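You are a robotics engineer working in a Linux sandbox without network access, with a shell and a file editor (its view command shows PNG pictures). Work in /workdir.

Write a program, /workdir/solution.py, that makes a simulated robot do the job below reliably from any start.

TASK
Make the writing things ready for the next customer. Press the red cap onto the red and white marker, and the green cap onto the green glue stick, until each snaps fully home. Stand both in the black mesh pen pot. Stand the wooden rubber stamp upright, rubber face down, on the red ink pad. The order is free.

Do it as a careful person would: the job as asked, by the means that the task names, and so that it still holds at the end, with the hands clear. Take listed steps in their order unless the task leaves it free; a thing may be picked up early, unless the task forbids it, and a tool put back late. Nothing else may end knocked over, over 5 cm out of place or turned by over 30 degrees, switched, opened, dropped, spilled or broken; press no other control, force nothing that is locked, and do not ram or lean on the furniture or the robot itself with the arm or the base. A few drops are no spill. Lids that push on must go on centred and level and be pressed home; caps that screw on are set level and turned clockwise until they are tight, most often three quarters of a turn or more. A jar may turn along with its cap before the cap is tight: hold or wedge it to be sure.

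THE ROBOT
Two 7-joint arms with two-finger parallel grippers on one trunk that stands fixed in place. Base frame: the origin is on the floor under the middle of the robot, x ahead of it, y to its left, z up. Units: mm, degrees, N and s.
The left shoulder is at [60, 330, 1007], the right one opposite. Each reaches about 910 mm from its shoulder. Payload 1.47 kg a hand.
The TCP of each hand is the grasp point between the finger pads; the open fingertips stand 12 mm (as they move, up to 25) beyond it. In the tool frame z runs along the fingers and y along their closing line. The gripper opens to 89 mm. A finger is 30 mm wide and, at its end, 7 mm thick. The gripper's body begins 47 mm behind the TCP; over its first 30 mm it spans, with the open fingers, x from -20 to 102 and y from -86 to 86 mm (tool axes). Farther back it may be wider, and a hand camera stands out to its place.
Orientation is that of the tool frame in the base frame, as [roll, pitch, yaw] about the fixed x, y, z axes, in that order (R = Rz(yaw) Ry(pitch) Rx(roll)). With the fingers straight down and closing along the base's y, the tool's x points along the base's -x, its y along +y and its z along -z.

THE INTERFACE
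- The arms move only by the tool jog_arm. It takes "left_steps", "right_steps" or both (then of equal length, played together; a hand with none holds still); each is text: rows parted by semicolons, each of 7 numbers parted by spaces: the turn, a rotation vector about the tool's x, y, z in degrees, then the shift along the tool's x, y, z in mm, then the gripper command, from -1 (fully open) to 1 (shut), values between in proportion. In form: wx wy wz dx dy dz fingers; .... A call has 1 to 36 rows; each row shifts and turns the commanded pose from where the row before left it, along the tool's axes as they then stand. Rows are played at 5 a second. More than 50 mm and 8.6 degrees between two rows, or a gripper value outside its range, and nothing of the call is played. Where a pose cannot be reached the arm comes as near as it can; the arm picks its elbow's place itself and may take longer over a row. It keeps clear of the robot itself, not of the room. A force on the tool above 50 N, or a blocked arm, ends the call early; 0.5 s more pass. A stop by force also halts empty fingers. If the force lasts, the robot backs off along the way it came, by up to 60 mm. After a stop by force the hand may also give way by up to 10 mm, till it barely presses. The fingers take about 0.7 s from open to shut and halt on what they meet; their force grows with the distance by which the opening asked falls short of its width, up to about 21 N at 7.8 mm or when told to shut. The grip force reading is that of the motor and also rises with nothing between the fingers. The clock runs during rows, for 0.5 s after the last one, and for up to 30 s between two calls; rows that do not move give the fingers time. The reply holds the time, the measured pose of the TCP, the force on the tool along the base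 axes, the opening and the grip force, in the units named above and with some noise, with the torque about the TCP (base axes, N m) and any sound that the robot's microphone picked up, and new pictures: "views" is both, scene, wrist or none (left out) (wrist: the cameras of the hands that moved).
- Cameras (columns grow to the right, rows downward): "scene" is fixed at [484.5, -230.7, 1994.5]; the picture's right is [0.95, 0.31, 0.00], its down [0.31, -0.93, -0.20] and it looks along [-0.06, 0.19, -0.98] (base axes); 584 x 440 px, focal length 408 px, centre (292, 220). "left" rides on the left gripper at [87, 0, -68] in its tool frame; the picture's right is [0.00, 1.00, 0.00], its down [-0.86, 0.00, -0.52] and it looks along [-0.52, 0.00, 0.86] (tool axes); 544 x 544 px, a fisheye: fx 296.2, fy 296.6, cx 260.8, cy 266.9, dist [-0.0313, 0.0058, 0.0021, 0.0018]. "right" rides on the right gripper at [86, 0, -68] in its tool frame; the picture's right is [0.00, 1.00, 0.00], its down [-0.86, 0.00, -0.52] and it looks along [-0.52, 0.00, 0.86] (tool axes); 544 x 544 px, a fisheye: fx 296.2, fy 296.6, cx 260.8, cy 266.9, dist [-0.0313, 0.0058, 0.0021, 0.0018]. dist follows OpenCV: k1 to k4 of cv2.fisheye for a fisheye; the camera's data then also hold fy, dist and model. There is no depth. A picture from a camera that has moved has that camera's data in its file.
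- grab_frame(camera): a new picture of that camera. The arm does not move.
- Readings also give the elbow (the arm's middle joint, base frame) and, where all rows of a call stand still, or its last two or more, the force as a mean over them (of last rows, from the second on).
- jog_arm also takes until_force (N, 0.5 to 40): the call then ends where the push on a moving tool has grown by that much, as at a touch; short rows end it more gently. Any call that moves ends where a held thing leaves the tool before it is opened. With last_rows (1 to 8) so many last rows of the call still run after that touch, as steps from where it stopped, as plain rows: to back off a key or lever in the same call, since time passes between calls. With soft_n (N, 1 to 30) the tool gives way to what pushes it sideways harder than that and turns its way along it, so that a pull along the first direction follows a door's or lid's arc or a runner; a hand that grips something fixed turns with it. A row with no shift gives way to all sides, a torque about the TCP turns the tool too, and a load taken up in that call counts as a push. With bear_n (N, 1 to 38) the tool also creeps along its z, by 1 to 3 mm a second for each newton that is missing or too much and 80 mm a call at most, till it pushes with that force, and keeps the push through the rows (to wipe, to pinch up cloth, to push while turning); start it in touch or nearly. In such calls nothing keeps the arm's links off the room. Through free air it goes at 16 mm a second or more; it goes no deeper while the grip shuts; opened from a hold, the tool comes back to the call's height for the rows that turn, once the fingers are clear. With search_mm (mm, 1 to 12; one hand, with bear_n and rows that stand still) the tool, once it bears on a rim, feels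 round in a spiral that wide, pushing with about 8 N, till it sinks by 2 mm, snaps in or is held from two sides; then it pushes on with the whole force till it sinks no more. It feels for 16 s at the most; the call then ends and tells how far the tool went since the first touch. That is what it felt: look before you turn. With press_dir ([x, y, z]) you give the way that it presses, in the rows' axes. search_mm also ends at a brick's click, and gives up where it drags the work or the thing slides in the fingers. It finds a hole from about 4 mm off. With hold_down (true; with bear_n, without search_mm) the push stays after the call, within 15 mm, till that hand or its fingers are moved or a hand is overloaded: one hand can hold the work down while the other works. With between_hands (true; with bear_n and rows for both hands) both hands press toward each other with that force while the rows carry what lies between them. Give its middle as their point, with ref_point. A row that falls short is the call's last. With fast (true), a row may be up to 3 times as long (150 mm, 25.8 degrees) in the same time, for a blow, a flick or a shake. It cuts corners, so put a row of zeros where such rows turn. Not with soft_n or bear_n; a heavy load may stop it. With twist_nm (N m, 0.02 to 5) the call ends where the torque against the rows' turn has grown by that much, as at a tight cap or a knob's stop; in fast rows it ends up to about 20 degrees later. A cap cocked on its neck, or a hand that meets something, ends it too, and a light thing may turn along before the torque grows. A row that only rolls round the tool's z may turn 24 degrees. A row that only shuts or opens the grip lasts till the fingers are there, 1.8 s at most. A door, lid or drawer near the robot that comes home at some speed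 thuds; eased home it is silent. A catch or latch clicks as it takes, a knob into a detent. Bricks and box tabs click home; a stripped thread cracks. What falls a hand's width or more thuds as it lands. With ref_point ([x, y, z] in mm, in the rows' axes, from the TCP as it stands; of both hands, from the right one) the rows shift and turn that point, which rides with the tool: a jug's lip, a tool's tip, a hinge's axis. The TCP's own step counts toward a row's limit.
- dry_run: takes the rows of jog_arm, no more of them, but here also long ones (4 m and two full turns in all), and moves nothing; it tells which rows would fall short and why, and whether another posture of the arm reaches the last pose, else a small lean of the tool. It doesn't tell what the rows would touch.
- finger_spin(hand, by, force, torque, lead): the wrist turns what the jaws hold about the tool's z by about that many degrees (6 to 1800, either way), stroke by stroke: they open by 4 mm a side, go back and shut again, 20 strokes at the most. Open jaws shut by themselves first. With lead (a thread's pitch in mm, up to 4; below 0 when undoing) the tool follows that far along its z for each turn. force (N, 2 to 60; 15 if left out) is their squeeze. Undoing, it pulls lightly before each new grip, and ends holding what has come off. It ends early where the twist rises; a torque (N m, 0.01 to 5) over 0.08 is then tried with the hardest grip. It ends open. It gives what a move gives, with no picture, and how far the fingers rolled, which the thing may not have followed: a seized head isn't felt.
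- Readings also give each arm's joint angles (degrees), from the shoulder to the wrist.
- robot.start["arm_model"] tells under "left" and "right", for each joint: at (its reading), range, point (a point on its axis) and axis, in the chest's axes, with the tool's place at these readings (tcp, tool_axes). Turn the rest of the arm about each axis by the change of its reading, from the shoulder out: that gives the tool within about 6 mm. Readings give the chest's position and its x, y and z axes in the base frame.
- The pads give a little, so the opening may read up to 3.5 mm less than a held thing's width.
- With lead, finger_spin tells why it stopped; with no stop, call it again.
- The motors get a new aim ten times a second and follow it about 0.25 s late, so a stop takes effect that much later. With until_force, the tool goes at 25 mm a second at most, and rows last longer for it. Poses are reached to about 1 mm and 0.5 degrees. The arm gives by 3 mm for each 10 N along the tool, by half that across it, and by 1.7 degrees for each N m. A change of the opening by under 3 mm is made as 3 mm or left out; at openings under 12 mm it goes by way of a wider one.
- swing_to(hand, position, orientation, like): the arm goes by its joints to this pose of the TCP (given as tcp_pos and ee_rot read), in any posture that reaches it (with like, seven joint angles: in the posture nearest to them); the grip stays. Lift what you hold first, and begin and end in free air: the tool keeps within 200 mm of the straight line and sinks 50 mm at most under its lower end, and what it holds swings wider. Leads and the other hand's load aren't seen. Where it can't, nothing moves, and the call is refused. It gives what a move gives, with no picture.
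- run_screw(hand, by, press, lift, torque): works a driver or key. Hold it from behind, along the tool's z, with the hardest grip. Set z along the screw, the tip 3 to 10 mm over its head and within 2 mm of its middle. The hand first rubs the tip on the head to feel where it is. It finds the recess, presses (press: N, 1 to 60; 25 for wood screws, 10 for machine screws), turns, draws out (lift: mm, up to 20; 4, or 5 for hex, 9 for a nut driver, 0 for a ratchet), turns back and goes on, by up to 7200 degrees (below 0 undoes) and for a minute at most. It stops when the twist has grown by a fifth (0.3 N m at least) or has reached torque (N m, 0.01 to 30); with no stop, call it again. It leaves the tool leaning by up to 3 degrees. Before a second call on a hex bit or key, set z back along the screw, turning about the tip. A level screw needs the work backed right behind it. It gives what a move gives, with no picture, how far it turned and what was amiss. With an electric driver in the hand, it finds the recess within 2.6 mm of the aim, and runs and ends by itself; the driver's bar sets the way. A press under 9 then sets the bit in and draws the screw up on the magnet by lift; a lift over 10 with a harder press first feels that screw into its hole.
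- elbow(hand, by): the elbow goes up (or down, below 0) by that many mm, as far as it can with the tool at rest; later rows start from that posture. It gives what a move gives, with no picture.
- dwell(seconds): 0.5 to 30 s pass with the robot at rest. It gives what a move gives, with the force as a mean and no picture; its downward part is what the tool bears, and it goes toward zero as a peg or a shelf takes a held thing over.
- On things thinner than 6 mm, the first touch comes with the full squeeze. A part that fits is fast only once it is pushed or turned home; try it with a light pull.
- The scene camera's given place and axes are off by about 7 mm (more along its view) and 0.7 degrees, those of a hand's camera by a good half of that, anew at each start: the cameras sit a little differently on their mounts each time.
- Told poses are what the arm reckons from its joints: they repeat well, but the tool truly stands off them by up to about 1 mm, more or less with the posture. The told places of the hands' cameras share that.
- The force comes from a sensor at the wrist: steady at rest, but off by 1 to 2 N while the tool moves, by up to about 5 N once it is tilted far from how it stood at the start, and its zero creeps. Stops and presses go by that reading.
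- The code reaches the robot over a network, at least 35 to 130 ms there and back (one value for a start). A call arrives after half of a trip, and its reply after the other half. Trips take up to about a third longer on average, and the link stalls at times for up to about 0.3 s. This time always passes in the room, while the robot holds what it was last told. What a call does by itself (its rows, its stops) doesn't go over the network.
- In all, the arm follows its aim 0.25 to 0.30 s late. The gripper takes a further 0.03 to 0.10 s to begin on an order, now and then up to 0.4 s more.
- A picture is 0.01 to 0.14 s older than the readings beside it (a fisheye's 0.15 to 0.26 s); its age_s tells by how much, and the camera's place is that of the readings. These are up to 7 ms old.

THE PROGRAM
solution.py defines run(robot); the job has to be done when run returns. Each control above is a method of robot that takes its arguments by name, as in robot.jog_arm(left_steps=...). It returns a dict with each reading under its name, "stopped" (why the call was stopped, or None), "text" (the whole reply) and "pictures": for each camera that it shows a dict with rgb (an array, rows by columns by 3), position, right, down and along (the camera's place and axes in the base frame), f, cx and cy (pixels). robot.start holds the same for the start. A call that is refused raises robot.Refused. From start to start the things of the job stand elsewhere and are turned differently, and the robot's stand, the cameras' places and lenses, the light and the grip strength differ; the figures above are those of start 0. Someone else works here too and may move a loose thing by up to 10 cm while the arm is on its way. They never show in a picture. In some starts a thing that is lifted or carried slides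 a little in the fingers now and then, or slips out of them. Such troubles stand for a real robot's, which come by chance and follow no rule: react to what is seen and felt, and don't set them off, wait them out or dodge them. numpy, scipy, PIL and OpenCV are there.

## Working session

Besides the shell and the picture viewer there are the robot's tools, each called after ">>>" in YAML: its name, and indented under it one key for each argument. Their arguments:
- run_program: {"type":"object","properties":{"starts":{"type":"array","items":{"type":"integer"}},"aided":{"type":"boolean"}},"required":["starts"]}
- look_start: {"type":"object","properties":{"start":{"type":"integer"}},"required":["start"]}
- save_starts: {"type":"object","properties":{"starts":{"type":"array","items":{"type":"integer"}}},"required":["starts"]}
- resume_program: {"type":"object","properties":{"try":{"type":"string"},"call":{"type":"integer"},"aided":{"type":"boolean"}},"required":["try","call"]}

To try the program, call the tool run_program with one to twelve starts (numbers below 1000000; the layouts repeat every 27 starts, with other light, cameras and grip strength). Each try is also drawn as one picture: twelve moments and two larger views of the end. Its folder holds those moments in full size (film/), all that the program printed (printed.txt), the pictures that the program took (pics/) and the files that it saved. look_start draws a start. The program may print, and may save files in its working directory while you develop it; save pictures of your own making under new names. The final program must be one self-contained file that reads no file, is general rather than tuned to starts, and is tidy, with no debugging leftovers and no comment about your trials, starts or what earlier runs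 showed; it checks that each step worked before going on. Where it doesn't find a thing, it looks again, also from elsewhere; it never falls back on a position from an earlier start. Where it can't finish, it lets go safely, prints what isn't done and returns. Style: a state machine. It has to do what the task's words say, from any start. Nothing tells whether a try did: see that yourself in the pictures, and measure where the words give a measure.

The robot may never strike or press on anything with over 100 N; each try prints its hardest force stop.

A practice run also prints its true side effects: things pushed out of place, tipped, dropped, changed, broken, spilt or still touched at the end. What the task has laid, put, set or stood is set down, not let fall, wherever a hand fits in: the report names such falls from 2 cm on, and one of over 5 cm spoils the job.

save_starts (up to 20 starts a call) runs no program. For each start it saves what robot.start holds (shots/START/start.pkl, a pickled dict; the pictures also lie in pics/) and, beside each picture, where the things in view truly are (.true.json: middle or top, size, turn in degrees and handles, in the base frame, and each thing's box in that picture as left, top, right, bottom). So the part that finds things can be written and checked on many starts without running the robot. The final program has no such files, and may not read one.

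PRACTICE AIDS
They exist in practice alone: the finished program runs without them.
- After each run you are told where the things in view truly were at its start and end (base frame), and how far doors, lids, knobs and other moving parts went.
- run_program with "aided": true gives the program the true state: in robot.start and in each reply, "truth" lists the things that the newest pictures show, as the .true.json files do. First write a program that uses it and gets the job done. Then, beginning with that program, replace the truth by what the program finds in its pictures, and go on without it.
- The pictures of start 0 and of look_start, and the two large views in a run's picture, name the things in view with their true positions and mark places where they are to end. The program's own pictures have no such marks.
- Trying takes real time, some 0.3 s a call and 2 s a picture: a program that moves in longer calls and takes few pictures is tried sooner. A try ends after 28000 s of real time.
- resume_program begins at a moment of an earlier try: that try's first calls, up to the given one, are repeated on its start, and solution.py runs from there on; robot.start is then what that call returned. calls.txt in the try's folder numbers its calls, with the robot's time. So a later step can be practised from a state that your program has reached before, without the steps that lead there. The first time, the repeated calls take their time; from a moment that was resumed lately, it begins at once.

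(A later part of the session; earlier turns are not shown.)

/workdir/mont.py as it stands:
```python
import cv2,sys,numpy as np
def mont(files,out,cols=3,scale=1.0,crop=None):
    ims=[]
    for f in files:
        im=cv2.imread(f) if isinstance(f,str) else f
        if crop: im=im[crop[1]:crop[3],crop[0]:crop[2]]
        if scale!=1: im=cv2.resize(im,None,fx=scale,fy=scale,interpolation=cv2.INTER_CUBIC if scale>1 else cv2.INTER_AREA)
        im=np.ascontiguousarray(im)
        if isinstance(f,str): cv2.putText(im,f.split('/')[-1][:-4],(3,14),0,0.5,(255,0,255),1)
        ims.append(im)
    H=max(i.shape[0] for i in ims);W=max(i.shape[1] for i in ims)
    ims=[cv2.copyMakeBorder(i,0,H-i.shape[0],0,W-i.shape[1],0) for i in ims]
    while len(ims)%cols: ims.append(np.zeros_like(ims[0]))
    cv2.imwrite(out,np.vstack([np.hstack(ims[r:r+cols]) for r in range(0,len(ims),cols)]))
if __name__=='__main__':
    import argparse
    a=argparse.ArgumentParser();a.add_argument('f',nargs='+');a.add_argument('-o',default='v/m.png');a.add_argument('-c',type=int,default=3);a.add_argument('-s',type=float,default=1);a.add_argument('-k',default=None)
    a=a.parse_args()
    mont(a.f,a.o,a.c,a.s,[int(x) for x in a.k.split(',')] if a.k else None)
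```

View /workdir/v/m.png

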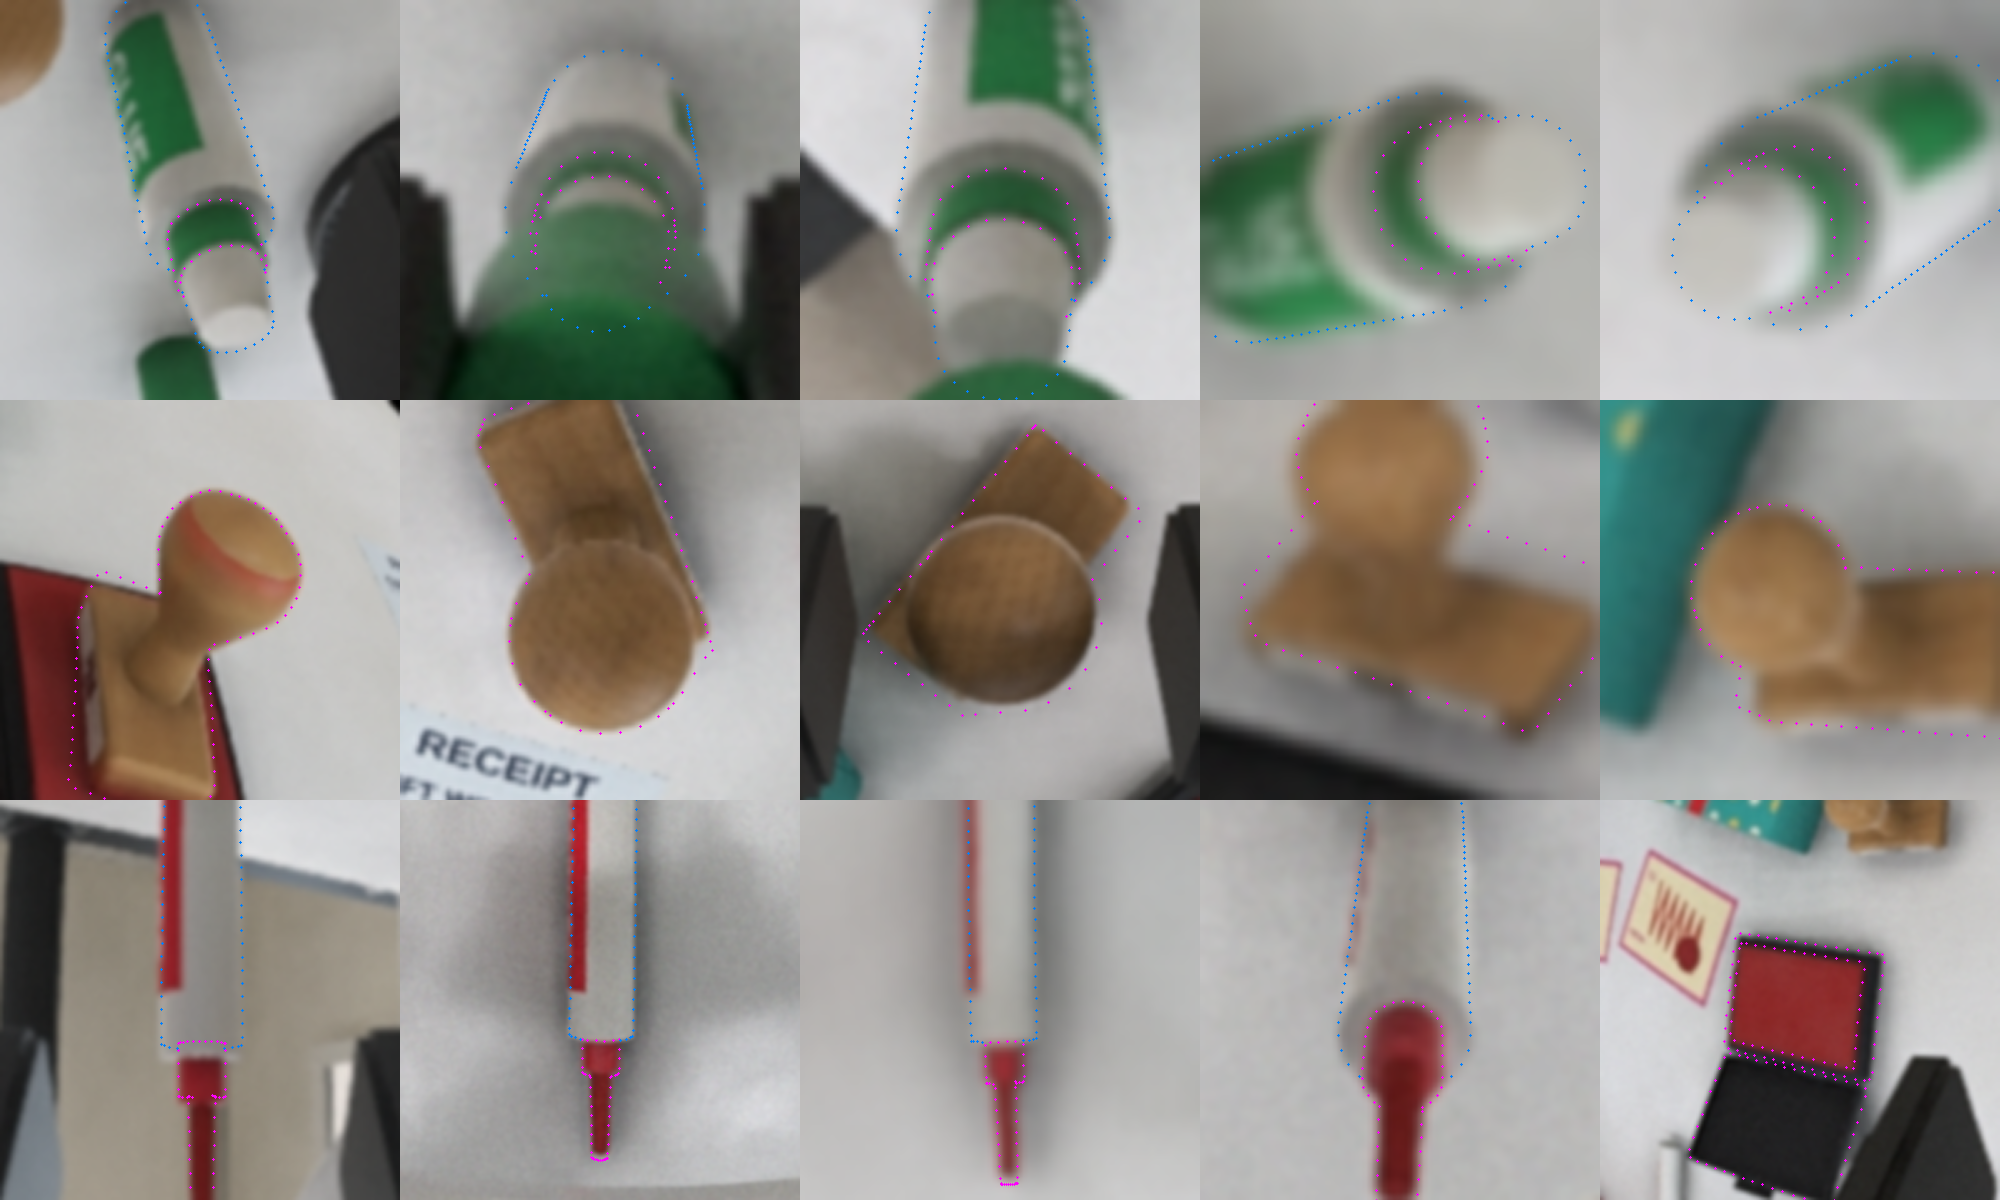

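```bash
cd /workdir && cat src/a_motion.py
```

```text
import itertools
from collections import namedtuple
from dataclasses import dataclass, replace

import cv2
import numpy as np
from scipy import ndimage
from scipy.spatial import ConvexHull, cKDTree
from scipy.spatial.transform import Rotation

UP = np.array([0.0, 0.0, 1.0])


class Retry(Exception):
    """A step did not work; the job goes on from a fresh look."""


# --------------------------------------------------------------------------
# Geometry
# --------------------------------------------------------------------------

def wrap(angle, period=360.0):
    return (angle + period / 2) % period - period / 2


def unit(v):
    return v / np.maximum(np.linalg.norm(v, axis=-1, keepdims=True), 1e-9)


def heading(azimuth):
    a = np.radians(azimuth)
    return np.array([np.cos(a), np.sin(a), 0.0])


def bearing(v):
    return float(np.degrees(np.arctan2(v[1], v[0])))


def gap(a, b):
    """Distance between two points, seen from above."""
    return float(np.hypot(a[0] - b[0], a[1] - b[1]))


def turn(rotvec):
    """Rotation matrix of a rotation vector in degrees."""
    return cv2.Rodrigues(np.radians(np.asarray(rotvec, float)))[0]


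@dataclass(frozen=True)
class Pose:
    """A tool pose whose closing line is level.

    The camera sits on the side that `azimuth` names, and the fingers lean
    that way by `tilt` from straight down.
    """
    at: np.ndarray
    azimuth: float
    tilt: float

    @property
    def axes(self):
        ahead = heading(self.azimuth)
        c, s = np.cos(np.radians(self.tilt)), np.sin(np.radians(self.tilt))
        across = np.array([ahead[1], -ahead[0], 0.0])
        return np.column_stack([c * ahead + s * UP, across, s * ahead - c * UP])

    def moved(self, shift):
        return replace(self, at=self.at + shift)

    def raised(self, height):
        return self.moved(height * UP)

    def towards(self, other, part):
        return Pose(self.at + part * (other.at - self.at),
                    self.azimuth + part * (other.azimuth - self.azimuth),
                    self.tilt + part * (other.tilt - self.tilt))


def subdivide(path, mm, degrees):
    """The poses after the first of a path, in steps no larger than given."""
    poses = []
    for a, b in zip(path, path[1:]):
        angle = np.hypot(b.azimuth - a.azimuth, b.tilt - a.tilt)
        steps = max(np.linalg.norm(b.at - a.at) / mm, angle / degrees)
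        count = int(np.ceil(steps - 1e-6))
        poses += [a.towards(b, (i + 1) / count) for i in range(count)]
    return poses


# --------------------------------------------------------------------------
# The arms
# --------------------------------------------------------------------------

WIDE_OPEN = 89.0
FINGER_HALF_WIDTH = 15.0
WRIST_BEHIND, WRIST_ASIDE = 247.0, 76.0
UPPER_ARM, FOREARM = 298.0, 351.0
WRIST_NEAR, WRIST_FAR = 200.0, 636.0
MAX_ROLL = 150.0
MAX_ROWS = 36


def fingertip(opening):
    """How far the fingertips stand beyond the TCP at this opening."""
    return float(np.interp(opening, [0, 25, 45, 65, 89], [24.5, 24.2, 22.5, 19, 12]))


def gripper_spheres(opening):
    """The gripper as spheres (x, y, z, radius) in the tool frame."""
    tip, half = fingertip(opening), opening / 2
    knuckle = np.interp(opening, [0, 45, 89], [-44, -52, -70])
    spheres = [(93, 0, -81, 21), (55, 0, -110, 10), (-45, 0, -90, 19), (-45, 0, -112, 19),
               (0, 0, -69, 22), (0, 0, -175, 42), (0, 0, -215, 44), (0, 0, -255, 46)]
    for s in (-1, 1):
        spheres += [(x, s * (half + 3.5), tip - 3.5, 3.5) for x in (-12, -4, 4, 12)]
        spheres += [(x, s * (half + 6.5), tip - z, 7.5) for x in (-8, 8) for z in (15, 27, 39)]
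        spheres += [(0, s * (half + 13 + 31 * k), (1 - k) * (tip - 45) + k * knuckle, 9)
                    for k in (0, 0.33, 0.67, 1)]
        spheres += [(x, s * y, -57, 10) for x in (-12, 12) for y in (14, 42)]
        spheres += [(0, s * 30, -69, 22), (0, s * 22, -100, 30), (0, s * 14, -135, 37)]
    return np.array(spheres, float)


class Arm:
    """One arm: its readings, its commanded pose and its moves."""

    def __init__(self, robot, side):
        self.robot, self.side = robot, side
        self.reply = robot.start
        model = robot.start["arm_model"][side]
        chest = np.array(robot.start["chest axes"], float).T
        self.shoulder = chest @ model["point"][0] + robot.start["chest position"]
        self.outward = np.sign(self.shoulder[1])
        self.asked_opening = WIDE_OPEN
        roll = model["at"][-1] * model["axis"][-1][2]
        self._adopt_reading(self.radial(self.frame[0]) + roll)

    # Readings

    @property
    def frame(self):
        """Measured position and axes of the tool."""
        angles = self.reply[self.side + "_ee_rot"]
        return (np.array(self.reply[self.side + "_tcp_pos"], float),
                Rotation.from_euler("xyz", angles, degrees=True).as_matrix())

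    @property
    def opening(self):
        return self.reply[self.side + "_grip_width"]

    @property
    def force(self):
        now = self.reply[self.side + "_contact_force"]
        return np.array(self.reply.get(self.side + "_mean force", now), float)

    def _adopt_reading(self, near_azimuth):
        """Take the measured pose for the commanded one."""
        at, axes = self.frame
        azimuth = near_azimuth + wrap(bearing(axes[:, 1]) + 90 - near_azimuth)
        self.pose = Pose(at, azimuth, float(np.degrees(np.arctan2(axes[2, 0], -axes[2, 2]))))
        self._axes = axes

    # Reach

    def radial(self, point):
        return bearing(point - self.shoulder)

    def facing(self, at, azimuth, tilt):
        """A pose whose azimuth is counted the way the wrist can roll to it."""
        radial = self.radial(at)
        return Pose(np.array(at, float), radial + wrap(azimuth - radial), float(tilt))

    def wrist(self, pose):
        along = pose.axes[:, 2]
        out = heading(self.radial(pose.at))
        return pose.at - WRIST_BEHIND * along - WRIST_ASIDE * unit(out - (out @ along) * along)

    def reaches(self, pose, spare=0.0):
        wrist = self.wrist(pose) - self.shoulder
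        return (WRIST_NEAR <= np.linalg.norm(wrist) <= WRIST_FAR - spare
                and wrist @ heading(self.radial(pose.at)) > 70
                and abs(pose.azimuth - self.radial(pose.at)) <= MAX_ROLL)

    def within_reach(self, pose):
        """The pose, drawn towards the shoulder as far as the arm's length demands."""
        while (np.linalg.norm(self.wrist(pose) - self.shoulder) > WRIST_FAR
               and gap(pose.at, self.shoulder) > 300):
            pose = pose.moved(-5 * heading(self.radial(pose.at)))
        return pose

    def spheres(self, pose, in_tool):
        """Spheres that ride with the tool, and those of the arm, in the base frame."""
        wrist = self.wrist(pose)
        length = min(np.linalg.norm(wrist - self.shoulder), UPPER_ARM + FOREARM - 1)
        line = unit(wrist - self.shoulder)
        foot = (UPPER_ARM ** 2 - FOREARM ** 2 + length ** 2) / (2 * length)
        rise = np.sqrt(max(UPPER_ARM ** 2 - foot ** 2, 0.0))
        elbow = self.shoulder + foot * line + rise * unit(UP - line[2] * line)
        links = [(*(wrist + k * (elbow - wrist)), 52) for k in np.linspace(0, 1, 6)]
        hand = np.column_stack([in_tool[:, :3] @ pose.axes.T + pose.at, in_tool[:, 3]])
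        return np.vstack([hand, links])

    def can_follow(self, path):
        """Whether the controller would follow this path from the present pose."""
        poses = subdivide([self.pose, *path], 400, 40)[:MAX_ROWS]
        if not poses:
            return True
        try:
            reply = self.robot.dry_run(**{self.side + "_steps": self._rows(poses)})
        except self.robot.Refused:
            return False
        return self.side + " hand would fall short" not in reply

    # Moves

    def _rows(self, poses):
        at, axes, rows = self.pose.at, self._axes, []
        grip = np.clip(1 - 2 * self.asked_opening / WIDE_OPEN, -1, 1)
        for pose in poses:
            spin = Rotation.from_matrix(axes.T @ pose.axes).as_rotvec(degrees=True)
            rows.append(" ".join(f"{v:.3f}" for v in (*spin, *axes.T @ (pose.at - at), grip)))
            at, axes = pose.at, pose.axes
        return "; ".join(rows)

    def _play(self, poses, **options):
        """Play one row a pose; returns why the arm stopped early, or None."""
        for first in range(0, len(poses), MAX_ROWS):
            part = poses[first:first + MAX_ROWS]
            self.reply = self.robot.jog_arm(**{self.side + "_steps": self._rows(part)}, **options)
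            stopped = self.reply["stopped"]
            if stopped:
                at = self.frame[0]
                line = subdivide([self.pose, *part], 1.0, 0.5) or [self.pose]
                nearest = min(line, key=lambda pose: self._miss(pose))
                self._adopt_reading(nearest.azimuth)
                if np.linalg.norm(nearest.at - at) < 2.5 and "as was asked" in stopped:
                    self.pose = replace(nearest, at=nearest.at + (at[2] - nearest.at[2]) * UP)
                    self._axes = self.pose.axes
                return stopped
            self.pose, self._axes = part[-1], part[-1].axes
        return None

    def _miss(self, pose):
        """How far the tool is from a pose, a degree counting as a millimetre."""
        at, axes = self.frame
        cosine = np.clip((np.trace(axes.T @ pose.axes) - 1) / 2, -1, 1)
        return np.linalg.norm(at - pose.at) + np.degrees(np.arccos(cosine))

    def move(self, *path, step=40.0):
        """Move through free air along a path and come to rest at its end."""
        poses = subdivide([self.pose, *path], step, 7.5)
        if len(poses) > 1:
            poses.insert(0, self.pose.towards(poses[0], 0.35))
            poses.insert(-1, poses[-2].towards(poses[-1], 0.65))
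        stopped = self._play(poses + [path[-1]])
        if stopped:
            raise Retry(f"the {self.side} arm stopped: {stopped}")
        if self._miss(self.pose) > 8:
            self._adopt_reading(self.pose.azimuth)
            raise Retry(f"the {self.side} arm fell short")

    def settle(self, pose):
        """Move to a pose close by and take out what the arm misses it by."""
        self.move(pose, step=15)
        for _ in range(2):
            miss = self.frame[0] - pose.at
            if np.linalg.norm(miss) < 0.4:
                break
            self.pose = pose.moved(miss)
            self.move(pose)

    def feel_down(self, depth, force=3.0, step=4.0):
        """Go straight down until something is touched; returns whether it was."""
        poses = subdivide([self.pose, self.pose.raised(-depth)], step, 7.5)
        stopped = self._play(poses, until_force=force)
        if stopped and "as was asked" not in stopped:
            raise Retry(f"the {self.side} arm stopped: {stopped}")
        return bool(stopped)

    def push(self, shift):
        """Shift the commanded pose while the tool bears on something."""
        poses = subdivide([self.pose, self.pose.moved(shift)], 5.0, 7.5)
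        stopped = self._play(poses + [poses[-1]] * 2)
        if stopped:
            raise Retry(f"the {self.side} arm stopped: {stopped}")

    def grip(self, opening):
        """Drive the fingers to an opening and give them time to get there."""
        self.asked_opening = opening
        self._play([self.pose] * 3)
```

```bash
cd /workdir && cat src/b_shapes.py src/c_sight.py
```

```text
# --------------------------------------------------------------------------
# The things, as convex parts of one colour each
# --------------------------------------------------------------------------

RED, GREEN, WOOD, BLACK, WHITE = range(5)


def lathe(*profile):
    """Corners of a round part from its (radius, height) pairs."""
    return np.array([(*(radius * heading(a))[:2], z)
                     for radius, z in profile for a in range(0, 360, 15)])


def box(xs, ys, zs):
    return np.array(list(itertools.product(xs, ys, zs)), float)


class Shape:
    """Convex parts with points along their edges; the first part is the one searched for."""

    def __init__(self, *parts, spacing=3.0):
        self.colours = [colour for colour, _ in parts]
        self.corners = [corners for _, corners in parts]
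        self.anchor = (self.corners[0].min(0) + self.corners[0].max(0)) / 2
        self.faces, rows = [], []
        for index, corners in enumerate(self.corners):
            hull = ConvexHull(corners)
            self.faces.append(np.unique(hull.equations.round(6), axis=0))
            normals = hull.equations[:, :3]
            for i, k in itertools.product(range(len(normals)), range(3)):
                j = hull.neighbors[i, k]
                if j > i and normals[i] @ normals[j] < 0.9999:
                    a, b = corners[np.delete(hull.simplices[i], k)]
                    length = np.linalg.norm(b - a)
                    count = max(1, round(length / spacing))
                    rows += [(*(a + (n + 0.5) / count * (b - a)), *unit(b - a), *normals[i],
                              *normals[j], length / count, index) for n in range(count)]
        rows = np.array(rows)
        self.points, self.tangents = rows[:, 0:3], rows[:, 3:6]
        self.normals = rows[:, 6:12].reshape(-1, 2, 3)
        self.lengths, self.owners = rows[:, 12], rows[:, 13].astype(int)

    def entries(self, eye, points):
        """For each part: at what fraction of the way to each point a ray enters it."""
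        result = []
        for faces in self.faces:
            start = faces[:, :3] @ eye + faces[:, 3] + 0.4
            slope = (points - eye) @ faces[:, :3].T + 1e-9
            crossing = -start / slope
            enter = np.where(slope < 0, crossing, 0).max(axis=1)
            leave = np.where(slope > 0, crossing, np.inf).min(axis=1)
            result.append(np.where(enter < leave, enter, np.inf))
        return np.array(result)

    def outline(self, eye):
        """The visible outline: points, outward directions, the colour inside, lengths."""
        to_eye = eye - self.points
        front = np.einsum("ijk,ik->ij", self.normals, to_eye) > 0
        on = np.flatnonzero(front[:, 0] != front[:, 1])
        points, owners = self.points[on], self.owners[on]
        outward = unit(np.cross(self.tangents[on], to_eye[on]))
        outward *= np.sign(np.sum(outward * self.normals[on].sum(axis=1), axis=1))[:, None]
        entries = self.entries(eye, points)
        entries[owners, np.arange(len(on))] = np.inf
        nearest, colours = entries.min(axis=0), np.array(self.colours)
        inside = colours[owners]
        behind = np.where(np.isfinite(nearest), colours[entries.argmin(axis=0)], -1)
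        keep = (nearest > 0.998) & (inside != behind)
        swap = (inside == WHITE) & (behind >= 0)
        outward[swap] *= -1
        inside = np.where(swap, behind, inside)
        return points[keep], outward[keep], inside[keep], self.lengths[on][keep]


def rest(height, roll=0.0, pitch=0.0, turns=1):
    """The poses (height of the foot, axes) of one way of resting, turned about the vertical."""
    return [(height, Rotation.from_euler("xyz", [roll, pitch, yaw], degrees=True).as_matrix())
            for yaw in np.arange(turns) * 15.0]


@dataclass(frozen=True, eq=False)
class Kind:
    """A sort of thing. Its z axis runs from its foot to its top."""
    name: str
    shape: Shape
    length: float
    width: float
    rests: tuple


def rod(name, width, *parts):
    length = max(corners[:, 2].max() for _, corners in parts)
    return Kind(name, Shape(*parts), length, width, (rest(0), rest(width / 2, 90, 0, 24)))


BARREL = (WHITE, lathe((9, 0), (9, 88)))
TUBE = (WHITE, lathe((12.5, 0), (12.5, 65)))
MARKER = rod("marker", 18, (RED, lathe((5.2, 88), (5.2, 99.5))),
             (RED, lathe((2.9, 99.5), (2.3, 127))), BARREL)
GLUE = rod("glue stick", 25, (GREEN, lathe((8.5, 65), (8.5, 76))),
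           (WHITE, lathe((7.8, 76), (6.8, 89))), TUBE)
RED_CAP = rod("red cap", 18, (RED, lathe((9, 0), (9, 45))))
GREEN_CAP = rod("green cap", 25, (GREEN, lathe((12.5, 0), (12.5, 31))))
CAPPED_MARKER = rod("capped marker", 18, (RED, lathe((9, 90), (9, 135))), BARREL)
CAPPED_GLUE = rod("capped glue stick", 25, (GREEN, lathe((12.5, 66), (12.5, 97))), TUBE)

PAD_TOP = 14.0
KNOB = 63.0
STAMP = Kind("stamp", Shape(
    (WOOD, lathe((7, 42), (12.5, 53), (15.8, 61), (15.8, 67), (13, 73), (7, 77), (1, 78))),
    (WOOD, lathe((8, 23), (7, 42))),
    (WOOD, box((-30.5, 30.5), (-15.5, 15.5), (5, 23))), spacing=4), 78, 32,
    (rest(0, 0, 0, 12), rest(PAD_TOP, 0, 0, 12), rest(16, 90, 0, 24), rest(38, 0, 110, 24)))
PAD = Kind("ink pad", Shape(
    (RED, box((-49, 49), (-30, 30), (12.5, PAD_TOP))),
    (BLACK, box((-55, 55), (-36, 36), (0, 12.5))),
    (BLACK, box((-55, 55), (0, 72), (-7, 0)) @ turn([30, 0, 0]).T + [0, 39, 10]), spacing=8),
    PAD_TOP, 72, (rest(0, 0, 0, 24),))
POT_FLOOR = 4.0
POT = Kind("pen pot", Shape((BLACK, lathe((37, 0), (40, 98))), spacing=8), 98, 80, (rest(0),))

FINGERS = Kind("open fingers", Shape(*[
    (BLACK, box((-half, half), (s * inner, s * outer), (-26, tip))) for s in (-1, 1)
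    for half, inner, outer, tip in ((14.2, 44.4, 46.4, 10.2), (15, 46.4, 52, 10.6), (15, 52, 53.3, -6))],
    spacing=2), 0, WIDE_OPEN, ())


def gripper_blocks(opening):
    """Corners of the blocks that hide the room from the hand's camera, in the tool frame."""
    tip, half = fingertip(opening) - 1, opening / 2
    blocks = [box((-20, 37), (-40, 40), (-200, -50))]
    for s in (-1, 1):
        blocks.append(box((-15, 15), (s * half, s * (half + 9)), (tip - 42, tip)))
        blocks.append(np.vstack([box((-15, 15), (s * (half + 2), s * (half + 16)), (tip - 55, tip - 40)),
                                 box((-15, 15), (s * 45, s * 74), (-110, tip / 2 - 56))]))
    return blocks


@dataclass(frozen=True, eq=False)
class Thing:
    """A thing at a place."""
    kind: Kind
    foot: np.ndarray
    axes: np.ndarray

    def placed(self, points):
        return points @ self.axes.T + self.foot

    def local(self, points):
        return (points - self.foot) @ self.axes

    def point(self, height):
        """The point on the axis at this distance from the foot."""
        return self.foot + height * self.axes[:, 2]

    def moved(self, shift, rotvec=(0, 0, 0), pivot=None):
        spin, pivot = turn(rotvec), self.foot if pivot is None else pivot
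        return Thing(self.kind, pivot + spin @ (self.foot - pivot) + shift, spin @ self.axes)

    @property
    def anchor(self):
        return self.placed(self.kind.shape.anchor)

    @property
    def lean(self):
        return float(np.degrees(np.arccos(np.clip(self.axes[2, 2], -1, 1))))


# --------------------------------------------------------------------------
# Sight
# --------------------------------------------------------------------------

def ramp(values, zero, one):
    return np.clip((values - zero) / (one - zero), 0, 1)


class View:
    """A hand camera's picture, with its colours sorted and the gripper masked out."""

    def __init__(self, picture, tool, opening, mount_error):
        self.lens = {key: picture[key] for key in ("f", "fy", "cx", "cy", "dist")}
        self.tool, self.opening = tool, opening
        self.eye = np.array(picture["position"], float) + tool[1] @ mount_error
        self.axes = np.array([picture[key] for key in ("right", "down", "along")], float)
        self.open = self._mask(picture["rgb"])
        rgb = cv2.GaussianBlur(picture["rgb"].astype(np.float32), (0, 0), 0.7)
        sample = rgb[self.open > 0][::7]
        bright = sample.min(axis=1)
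        rgb /= np.median(sample[bright >= np.percentile(bright, 70)], axis=0)
        hue, chroma, value = cv2.split(cv2.cvtColor(rgb, cv2.COLOR_RGB2HSV))
        chroma = chroma * value
        vivid = chroma / (value + 0.08)
        self.rgb = np.uint8(np.clip(rgb * 200, 0, 255))
        self.tints = np.uint8(255 * np.dstack([
            ramp(abs(wrap(hue + 3)), 20, 12) * ramp(vivid, 0.20, 0.40),
            ramp(abs(wrap(hue - 138)), 26, 16) * ramp(vivid, 0.14, 0.30),
            ramp(abs(wrap(hue - 29)), 15, 9) * ramp(vivid, 0.22, 0.36),
            ramp(value, 0.70, 0.45) * ramp(chroma, 0.16, 0.10)]))

    def _mask(self, rgb):
        """Where the picture shows the room."""
        rows, columns = np.indices(rgb.shape[:2])
        mask = np.uint8(np.hypot(columns - self.lens["cx"], rows - self.lens["cy"]) < 300)
        at, axes = self.tool
        for corners in gripper_blocks(self.opening):
            between = np.vstack([corners[:, None] + k * (corners - corners[:, None])
                                 for k in (0, 0.25, 0.5)]).reshape(-1, 3)
            hull = cv2.convexHull(np.int32(self.project(between @ axes.T + at).round()))
            cv2.fillConvexPoly(mask, hull, 0)
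        return cv2.erode(mask, np.ones((5, 5), np.uint8), borderValue=0)

    def project(self, points):
        local = (points - self.eye) @ self.axes.T
        aside = np.maximum(np.hypot(local[..., 0], local[..., 1]), 1e-9)
        angle = np.minimum(np.arctan2(aside, local[..., 2]), 1.5)
        bent = angle * np.polyval([*self.lens["dist"][::-1], 1], angle ** 2)
        return (local[..., :2] * (bent / aside)[..., None] * [self.lens["f"], self.lens["fy"]]
                + [self.lens["cx"], self.lens["cy"]])

    @staticmethod
    def read(image, pixels):
        """The image's values at these pixels (nearest ones; those outside take the border's)."""
        columns = np.clip(np.rint(pixels[..., 0]).astype(int), 0, image.shape[1] - 1)
        rows = np.clip(np.rint(pixels[..., 1]).astype(int), 0, image.shape[0] - 1)
        return image[rows, columns]

    def sees(self, points):
        return self.read(self.open, self.project(points)) > 0

    def outline(self, thing, others=()):
        """The thing's outline in this picture, less what other things hide."""
        points, outward, colours, lengths = thing.kind.shape.outline(thing.local(self.eye))
        points, outward = thing.placed(points), outward @ thing.axes.T
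        free = np.ones(len(points), bool)
        for other in others:
            if other.kind is not POT:
                entries = other.kind.shape.entries(other.local(self.eye), other.local(points))
                free &= entries.min(axis=0) > 1
        points, outward = points[free], outward[free]
        pixels = self.project(points)
        step = self.project(points + 0.1 * outward) - pixels
        scale = np.linalg.norm(step, axis=1) * 10
        return Outline(points, outward, colours[free], lengths[free], pixels, unit(step), scale)

    def evidence(self, line, shifts=np.zeros((1, 2)), depth=2.0):
        """How well the outline is borne out at each shift (0 to 1), and what part is in view."""
        pixels = line.pixels + shifts[:, None]
        inner, outer = pixels - depth * line.normals, pixels + depth * line.normals
        weights = line.lengths * (self.read(self.open, inner) > 0)
        white = line.colours == WHITE
        index = np.arange(len(white)), np.where(white, 0, line.colours)
        tinted = (self.read(self.tints, inner)[:, index[0], index[1]].astype(float)
                  - self.read(self.tints, outer)[:, index[0], index[1]])
        total = weights[:, ~white].sum(axis=1)
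        score = (ramp(tinted, 0, 200) * weights)[:, ~white].sum(axis=1) / (total + 1e-6)
        if white.any():
            green = self.rgb[..., 1]
            step = abs(self.read(green, inner[:, white]).astype(float) - self.read(green, outer[:, white]))
            edges = (ramp(step, 4, 14) * weights[:, white]).sum(axis=1) + 5
            score *= 0.65 + 0.35 * edges / (weights[:, white].sum(axis=1) + 10)
        return score, total / (line.lengths[~white].sum() + 1e-6)

    def edge_offsets(self, line, reach):
        """How far outside each outline point the true edge lies (pixels), and how sure that is."""
        steps = np.arange(-reach - 3, reach + 3.1, 0.5)
        across = np.float32(line.pixels[:, None] + steps[:, None] * line.normals[:, None])
        each = np.arange(len(across))
        tint = cv2.remap(self.tints, across, None, cv2.INTER_LINEAR)[each, :, line.colours % WHITE] / 255
        fall = -ndimage.gaussian_filter1d(tint, 1.5, order=1, axis=1)[:, 6:-6]
        best = np.argmax(fall * np.exp(-(steps[6:-6] / reach) ** 2), axis=1)
        around = best[:, None] + np.arange(13)
        rgb = cv2.remap(self.rgb, across, None, cv2.INTER_LINEAR)[each[:, None], around].astype(float)
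        contrast = rgb[:, 2:4].mean(axis=1) - rgb[:, -3:].mean(axis=1)
        share = np.einsum("ijk,ik->ij", rgb - rgb[:, -3:].mean(axis=1, keepdims=True), contrast)
        share = np.clip(share / (np.sum(contrast ** 2, axis=1, keepdims=True) + 1), 0, 1)
        offsets = steps[best + 3] + 0.5 * (share[:, 3:].sum(axis=1) - 0.5)
        return offsets, ramp(fall[each, best], 0.03, 0.12) * (line.colours != WHITE)


Outline = namedtuple("Outline", "points outward colours lengths pixels normals scale")


def freedoms(shifts=(), turns=()):
    """Rows of (shift, turn): the ways in which a fit may move a thing, each by its usual amount."""
    return np.array([[*s, 0, 0, 0] for s in shifts] + [[0, 0, 0, *t] for t in turns], float)


ON_COUNTER = freedoms([(15, 0, 0), (0, 15, 0)], [(0, 0, 15)])


def fit(thing, views, ways=ON_COUNTER, others=(), pivot=None, reach=6.0, masked=True):
    """Move the thing until its outline lies on the edges in the pictures."""
    amounts = np.zeros(len(ways))
    pivot = thing.anchor if pivot is None else pivot
    moved = thing
    for window in np.geomspace(reach, 2.0, 8):
        normal, right = np.eye(len(ways)), -amounts
        centre = pivot + amounts @ ways[:, :3]
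        for view in views:
            line = view.outline(moved, others)
            if not len(line.points):
                continue
            offsets, sure = view.edge_offsets(line, np.ceil(window))
            if masked:
                sure = sure * view.read(view.open, line.pixels - 2 * line.normals)
            twist = np.radians(np.cross(line.points - centre, line.outward))
            rows = np.hstack([line.outward, twist]) @ ways.T * line.scale[:, None]
            weights = sure * np.minimum(line.lengths * line.scale / 5, 1) / (1 + (3 * offsets / window) ** 2)
            normal = normal + rows.T @ (weights[:, None] * rows)
            right = right + rows.T @ (weights * offsets)
        amounts = amounts + np.linalg.solve(normal, right)
        moved = thing.moved(amounts @ ways[:, :3], amounts @ ways[:, 3:], pivot)
    return moved


def match(thing, views, others=()):
    """How well the pictures bear a thing out, from 0 to 1; None if they don't show its place."""
    total = weight = 0.0
    for view in views:
        line = view.outline(thing, others)
        if np.sum(line.colours != WHITE) >= 6:
            score, seen = view.evidence(line, NUDGES if len(views) > 1 else NUDGES[4:5])
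            best = np.argmax(score * (seen > 0.5))
            share = (seen[best] > 0.5) * seen[best] * np.mean(line.scale)
            total, weight = total + share * score[best], weight + share
    return total / weight if weight else None


NUDGES = np.array(list(itertools.product((-1.5, 0, 1.5), repeat=2)))
CELL, TILE = 3.0, 16


def search(kind, views, counter, area, rests=None, others=()):
    """The best place for a thing in an area (x0, x1, y0, y1) of the counter, and its match."""
    xs, ys = np.arange(area[0], area[1], CELL), np.arange(area[2], area[3], CELL)
    cells = np.dstack([*np.meshgrid(xs, ys, indexing="ij"), np.zeros((len(xs), len(ys)))])
    colour = kind.shape.colours[0]
    guesses = []
    for poses in rests or kind.rests:
        things = [Thing(kind, np.array([0, 0, counter + height]), axes) for height, axes in poses]
        anchors = cells + things[0].anchor[2] * UP
        pixels = [view.project(anchors) for view in views]
        seen = np.array([view.read(view.open, p) for view, p in zip(views, pixels)]) > 0
        tinted = np.array([view.read(cv2.dilate(view.tints[..., colour], np.ones((7, 7))), p)
                           for view, p in zip(views, pixels)]) > 128
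        votes = np.sum(seen & tinted, axis=0)
        likely = (votes >= min(2, len(views))) & (votes >= 0.6 * seen.sum(axis=0))
        found = []
        for i, j in np.unique(np.argwhere(likely) // TILE, axis=0):
            tile = np.s_[max(i * TILE - 1, 0):(i + 1) * TILE + 1, max(j * TILE - 1, 0):(j + 1) * TILE + 1]
            found.append(best_in_tile(things, views, anchors[tile], likely[tile]))
        guesses += [thing for _, thing in sorted(found, key=lambda f: -f[0])[:3]]
    fitted = [fit(thing, views, others=others) for thing in guesses]
    return max(((match(thing, views, others) or 0.0, thing) for thing in fitted),
               key=lambda pair: pair[0], default=(0.0, None))


def best_in_tile(things, views, anchors, likely):
    """Try each of these poses with its anchor in each likely cell of a small tile."""
    middle = anchors[likely].mean(axis=0)
    views = [view for view in views if view.sees(middle)]
    shifts = [view.project(anchors[likely]) - view.project(middle) for view in views]
    best = (0.0, things[0].moved(middle - things[0].anchor))
    for thing in things:
        thing = thing.moved(middle - thing.anchor)
        total, weight = np.zeros(likely.shape), 1e-6
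        for view, shift in zip(views, shifts):
            line = view.outline(thing)
            scores = np.zeros(likely.shape)
            scores[likely] = view.evidence(line, shift, max(2.0, 2 * np.mean(line.scale)))[0]
            total += np.mean(line.scale) * (scores + ndimage.maximum_filter(scores, 3)) / 2
            weight += np.mean(line.scale)
        cell = np.unravel_index(np.argmax(total), total.shape)
        if total[cell] / weight > best[0]:
            best = (total[cell] / weight, thing.moved(anchors[cell] - middle))
    return best
```

```bash
cd /workdir && cat src/d_room.py dev.py logs.py t.py; ls runs | tail -40
```

```text
class Room:
    """What a hand has to keep clear of."""

    def __init__(self, table, solid, clutter):
        self.table = table
        self.solid = cKDTree(solid) if len(solid) else None
        self.clutter = cKDTree(clutter) if len(clutter) else None

    def clearance(self, arm, poses, in_tool):
        """Least distances to the job's things and to the clutter along these poses."""
        spheres = np.vstack([arm.spheres(pose, in_tool) for pose in poses])
        result = []
        for tree in (self.solid, self.clutter):
            if tree is None:
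                result.append(100.0)
            else:
                distance = tree.query(spheres[:, :3], distance_upper_bound=110)[0]
                result.append(min(100.0, float(np.min(distance - spheres[:, 3]))))
        return result

    def route(self, arm, start, goal, in_tool):
        """The lowest path over everything from one pose to another."""
        best, best_room = None, -np.inf
        lowest = min(start.at[2], goal.at[2])
        for level in np.arange(lowest, max(self.table + 330, lowest + 1), 20):
            via = [arm.within_reach(pose.raised(max(level - pose.at[2], 0))) for pose in (start, goal)]
            room = min(self.clearance(arm, subdivide(via, 15, 8) + via[:1], in_tool))
            if room > best_room + 1:
                best, best_room = [*via, goal], room
            if room >= 20:
                break
        return best
import glob,logs,sys
for f in sorted(glob.glob('/workdir/src/*.py')): exec(compile(open(f).read(),f,'exec'))
from mont import mont
np.set_printoptions(precision=2,suppress=True,linewidth=200)
def mkview(l,err=np.zeros(3)):
    r=l['last']; s=l['cam']
    tool=(np.array(r[s+'_tcp_pos'],float),Rotation.from_euler('xyz',r[s+'_ee_rot'],degrees=True).as_matrix())
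    return View(l['pic'],tool,r[s+'_grip_width'],err)
TN={'marker':MARKER,'glue stick':GLUE,'marker cap':RED_CAP,'glue stick cap':GREEN_CAP,'rubber stamp':STAMP,'ink pad':PAD,'pen pot':POT}
def truething(t):
    k=TN[t['name']]; R=Rotation.from_euler('xyz',[-t['tilt'] if t['tilt']>3 else 0,0,t['yaw']+(180 if t['tilt']>3 else 0)],degrees=True).as_matrix()
    th=Thing(k,np.array(t['centre'])-R[:,2]*k.length/2,R)
    if t['tilt']<3 and abs(th.foot[2]-910)<1.1: th.foot[2]=910
    return th
def draw(view,things,scale=1,mask=True,crop=None,others=()):
    im=view.rgb[:,:,::-1].copy()
    if mask: im[(view.open==0)&(cv2.dilate(view.open,np.ones((3,3)))>0)]=(255,255,0)
    o=np.zeros(2)
    if crop is not None:
        c=np.clip(np.int32(crop[0]),crop[1],544-crop[1]); o=c-crop[1]; im=im[o[1]:o[1]+2*crop[1],o[0]:o[0]+2*crop[1]]
    im=cv2.resize(im,None,fx=scale,fy=scale,interpolation=cv2.INTER_CUBIC)
    for t in things:
        ln=view.outline(t,[x for x in others if x is not t])
        for p,c in zip(ln.pixels,ln.colours):
            q=(p-o+0.5)*scale-0.5; cv2.circle(im,(int(round(q[0])),int(round(q[1]))),1 if scale>1.5 else 0,(255,0,255) if c!=WHITE else (255,128,0),-1)
    return im
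def fingercal(ls):
    out=[]
    for l in ls:
        v=mkview(l); t=Thing(FINGERS,*v.tool); ways=freedoms(5*v.tool[1].T)
        for reach in (40,5): t=fit(t,[v],ways,reach=reach,masked=False)
        ln=v.outline(t); off,sure=v.edge_offsets(ln,2); q=np.mean(sure*(abs(off)<1))
        out.append((q,(v.tool[0]-t.foot)@v.tool[1]))
    return out
def calrun(L):
    return {s:max(fingercal([l for l in L if l['cam']==s and l['tag']=='survey']),key=lambda c:c[0])[1] for s in ('left','right')}
import pickle,cv2,numpy as np
def load(run):
    L=pickle.load(open(f'runs/{run}/log.pkl','rb'))
    for l in L:
        p=l['pic']
        if 'png' in p: p['rgb']=cv2.imdecode(p.pop('png'),1)
    return L
from dev import *
ims=[]
def show(s,tag,name,k=0,half=40,ways=ON_COUNTER):
    L=LL[s]; E=EE[s]; l=[l for l in L if l['tag']==tag][k]; v=mkview(l,E[l['cam']]); t=truething(l['truth'][name]); f=fit(t,[v],ways,reach=4)
    print(s,tag,name,f.anchor-t.anchor,match(f,[v]))
    c=v.project((f.anchor+f.point(f.kind.length/2))/2)
    ims.append(draw(v,[f],200/half,False,(c,half)))
LL={s:logs.load(f'012_start{s}') for s in (3,8,10,14)}; EE={s:calrun(L) for s,L in LL.items()}
show(3,'hover rubber stamp','glue stick',0,60); show(8,'over glue stick','glue stick'); show(10,'over glue stick','glue stick'); show(3,'survey','glue stick',1,20); show(10,'survey','glue stick',4,20)
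show(3,'hover marker','rubber stamp',0,70); show(14,'hover rubber stamp','rubber stamp',0,60); show(10,'at rubber stamp','rubber stamp',0,80); show(8,'survey','rubber stamp',4,25); show(10,'survey','rubber stamp',5,30)
show(14,'stood marker','marker',0,70); show(8,'hover marker','marker',0,90); show(10,'survey','marker',1,40); show(8,'over marker','marker',0,40); show(10,'survey','ink pad',5,80)
mont(ims,'v/m.png',5)
003_start0
004_start0
005_start0
006_start0
007_start1
008_start1
009_start1
010_start1
010_start6
011_start1
011_start12
011_start13
011_start6
012_start0
012_start10
012_start11
012_start14
012_start15
012_start2
012_start3
012_start4
012_start5
012_start7
012_start8
012_start9
013_start11
013_start15
013_start4
013_start5
013_start8
```

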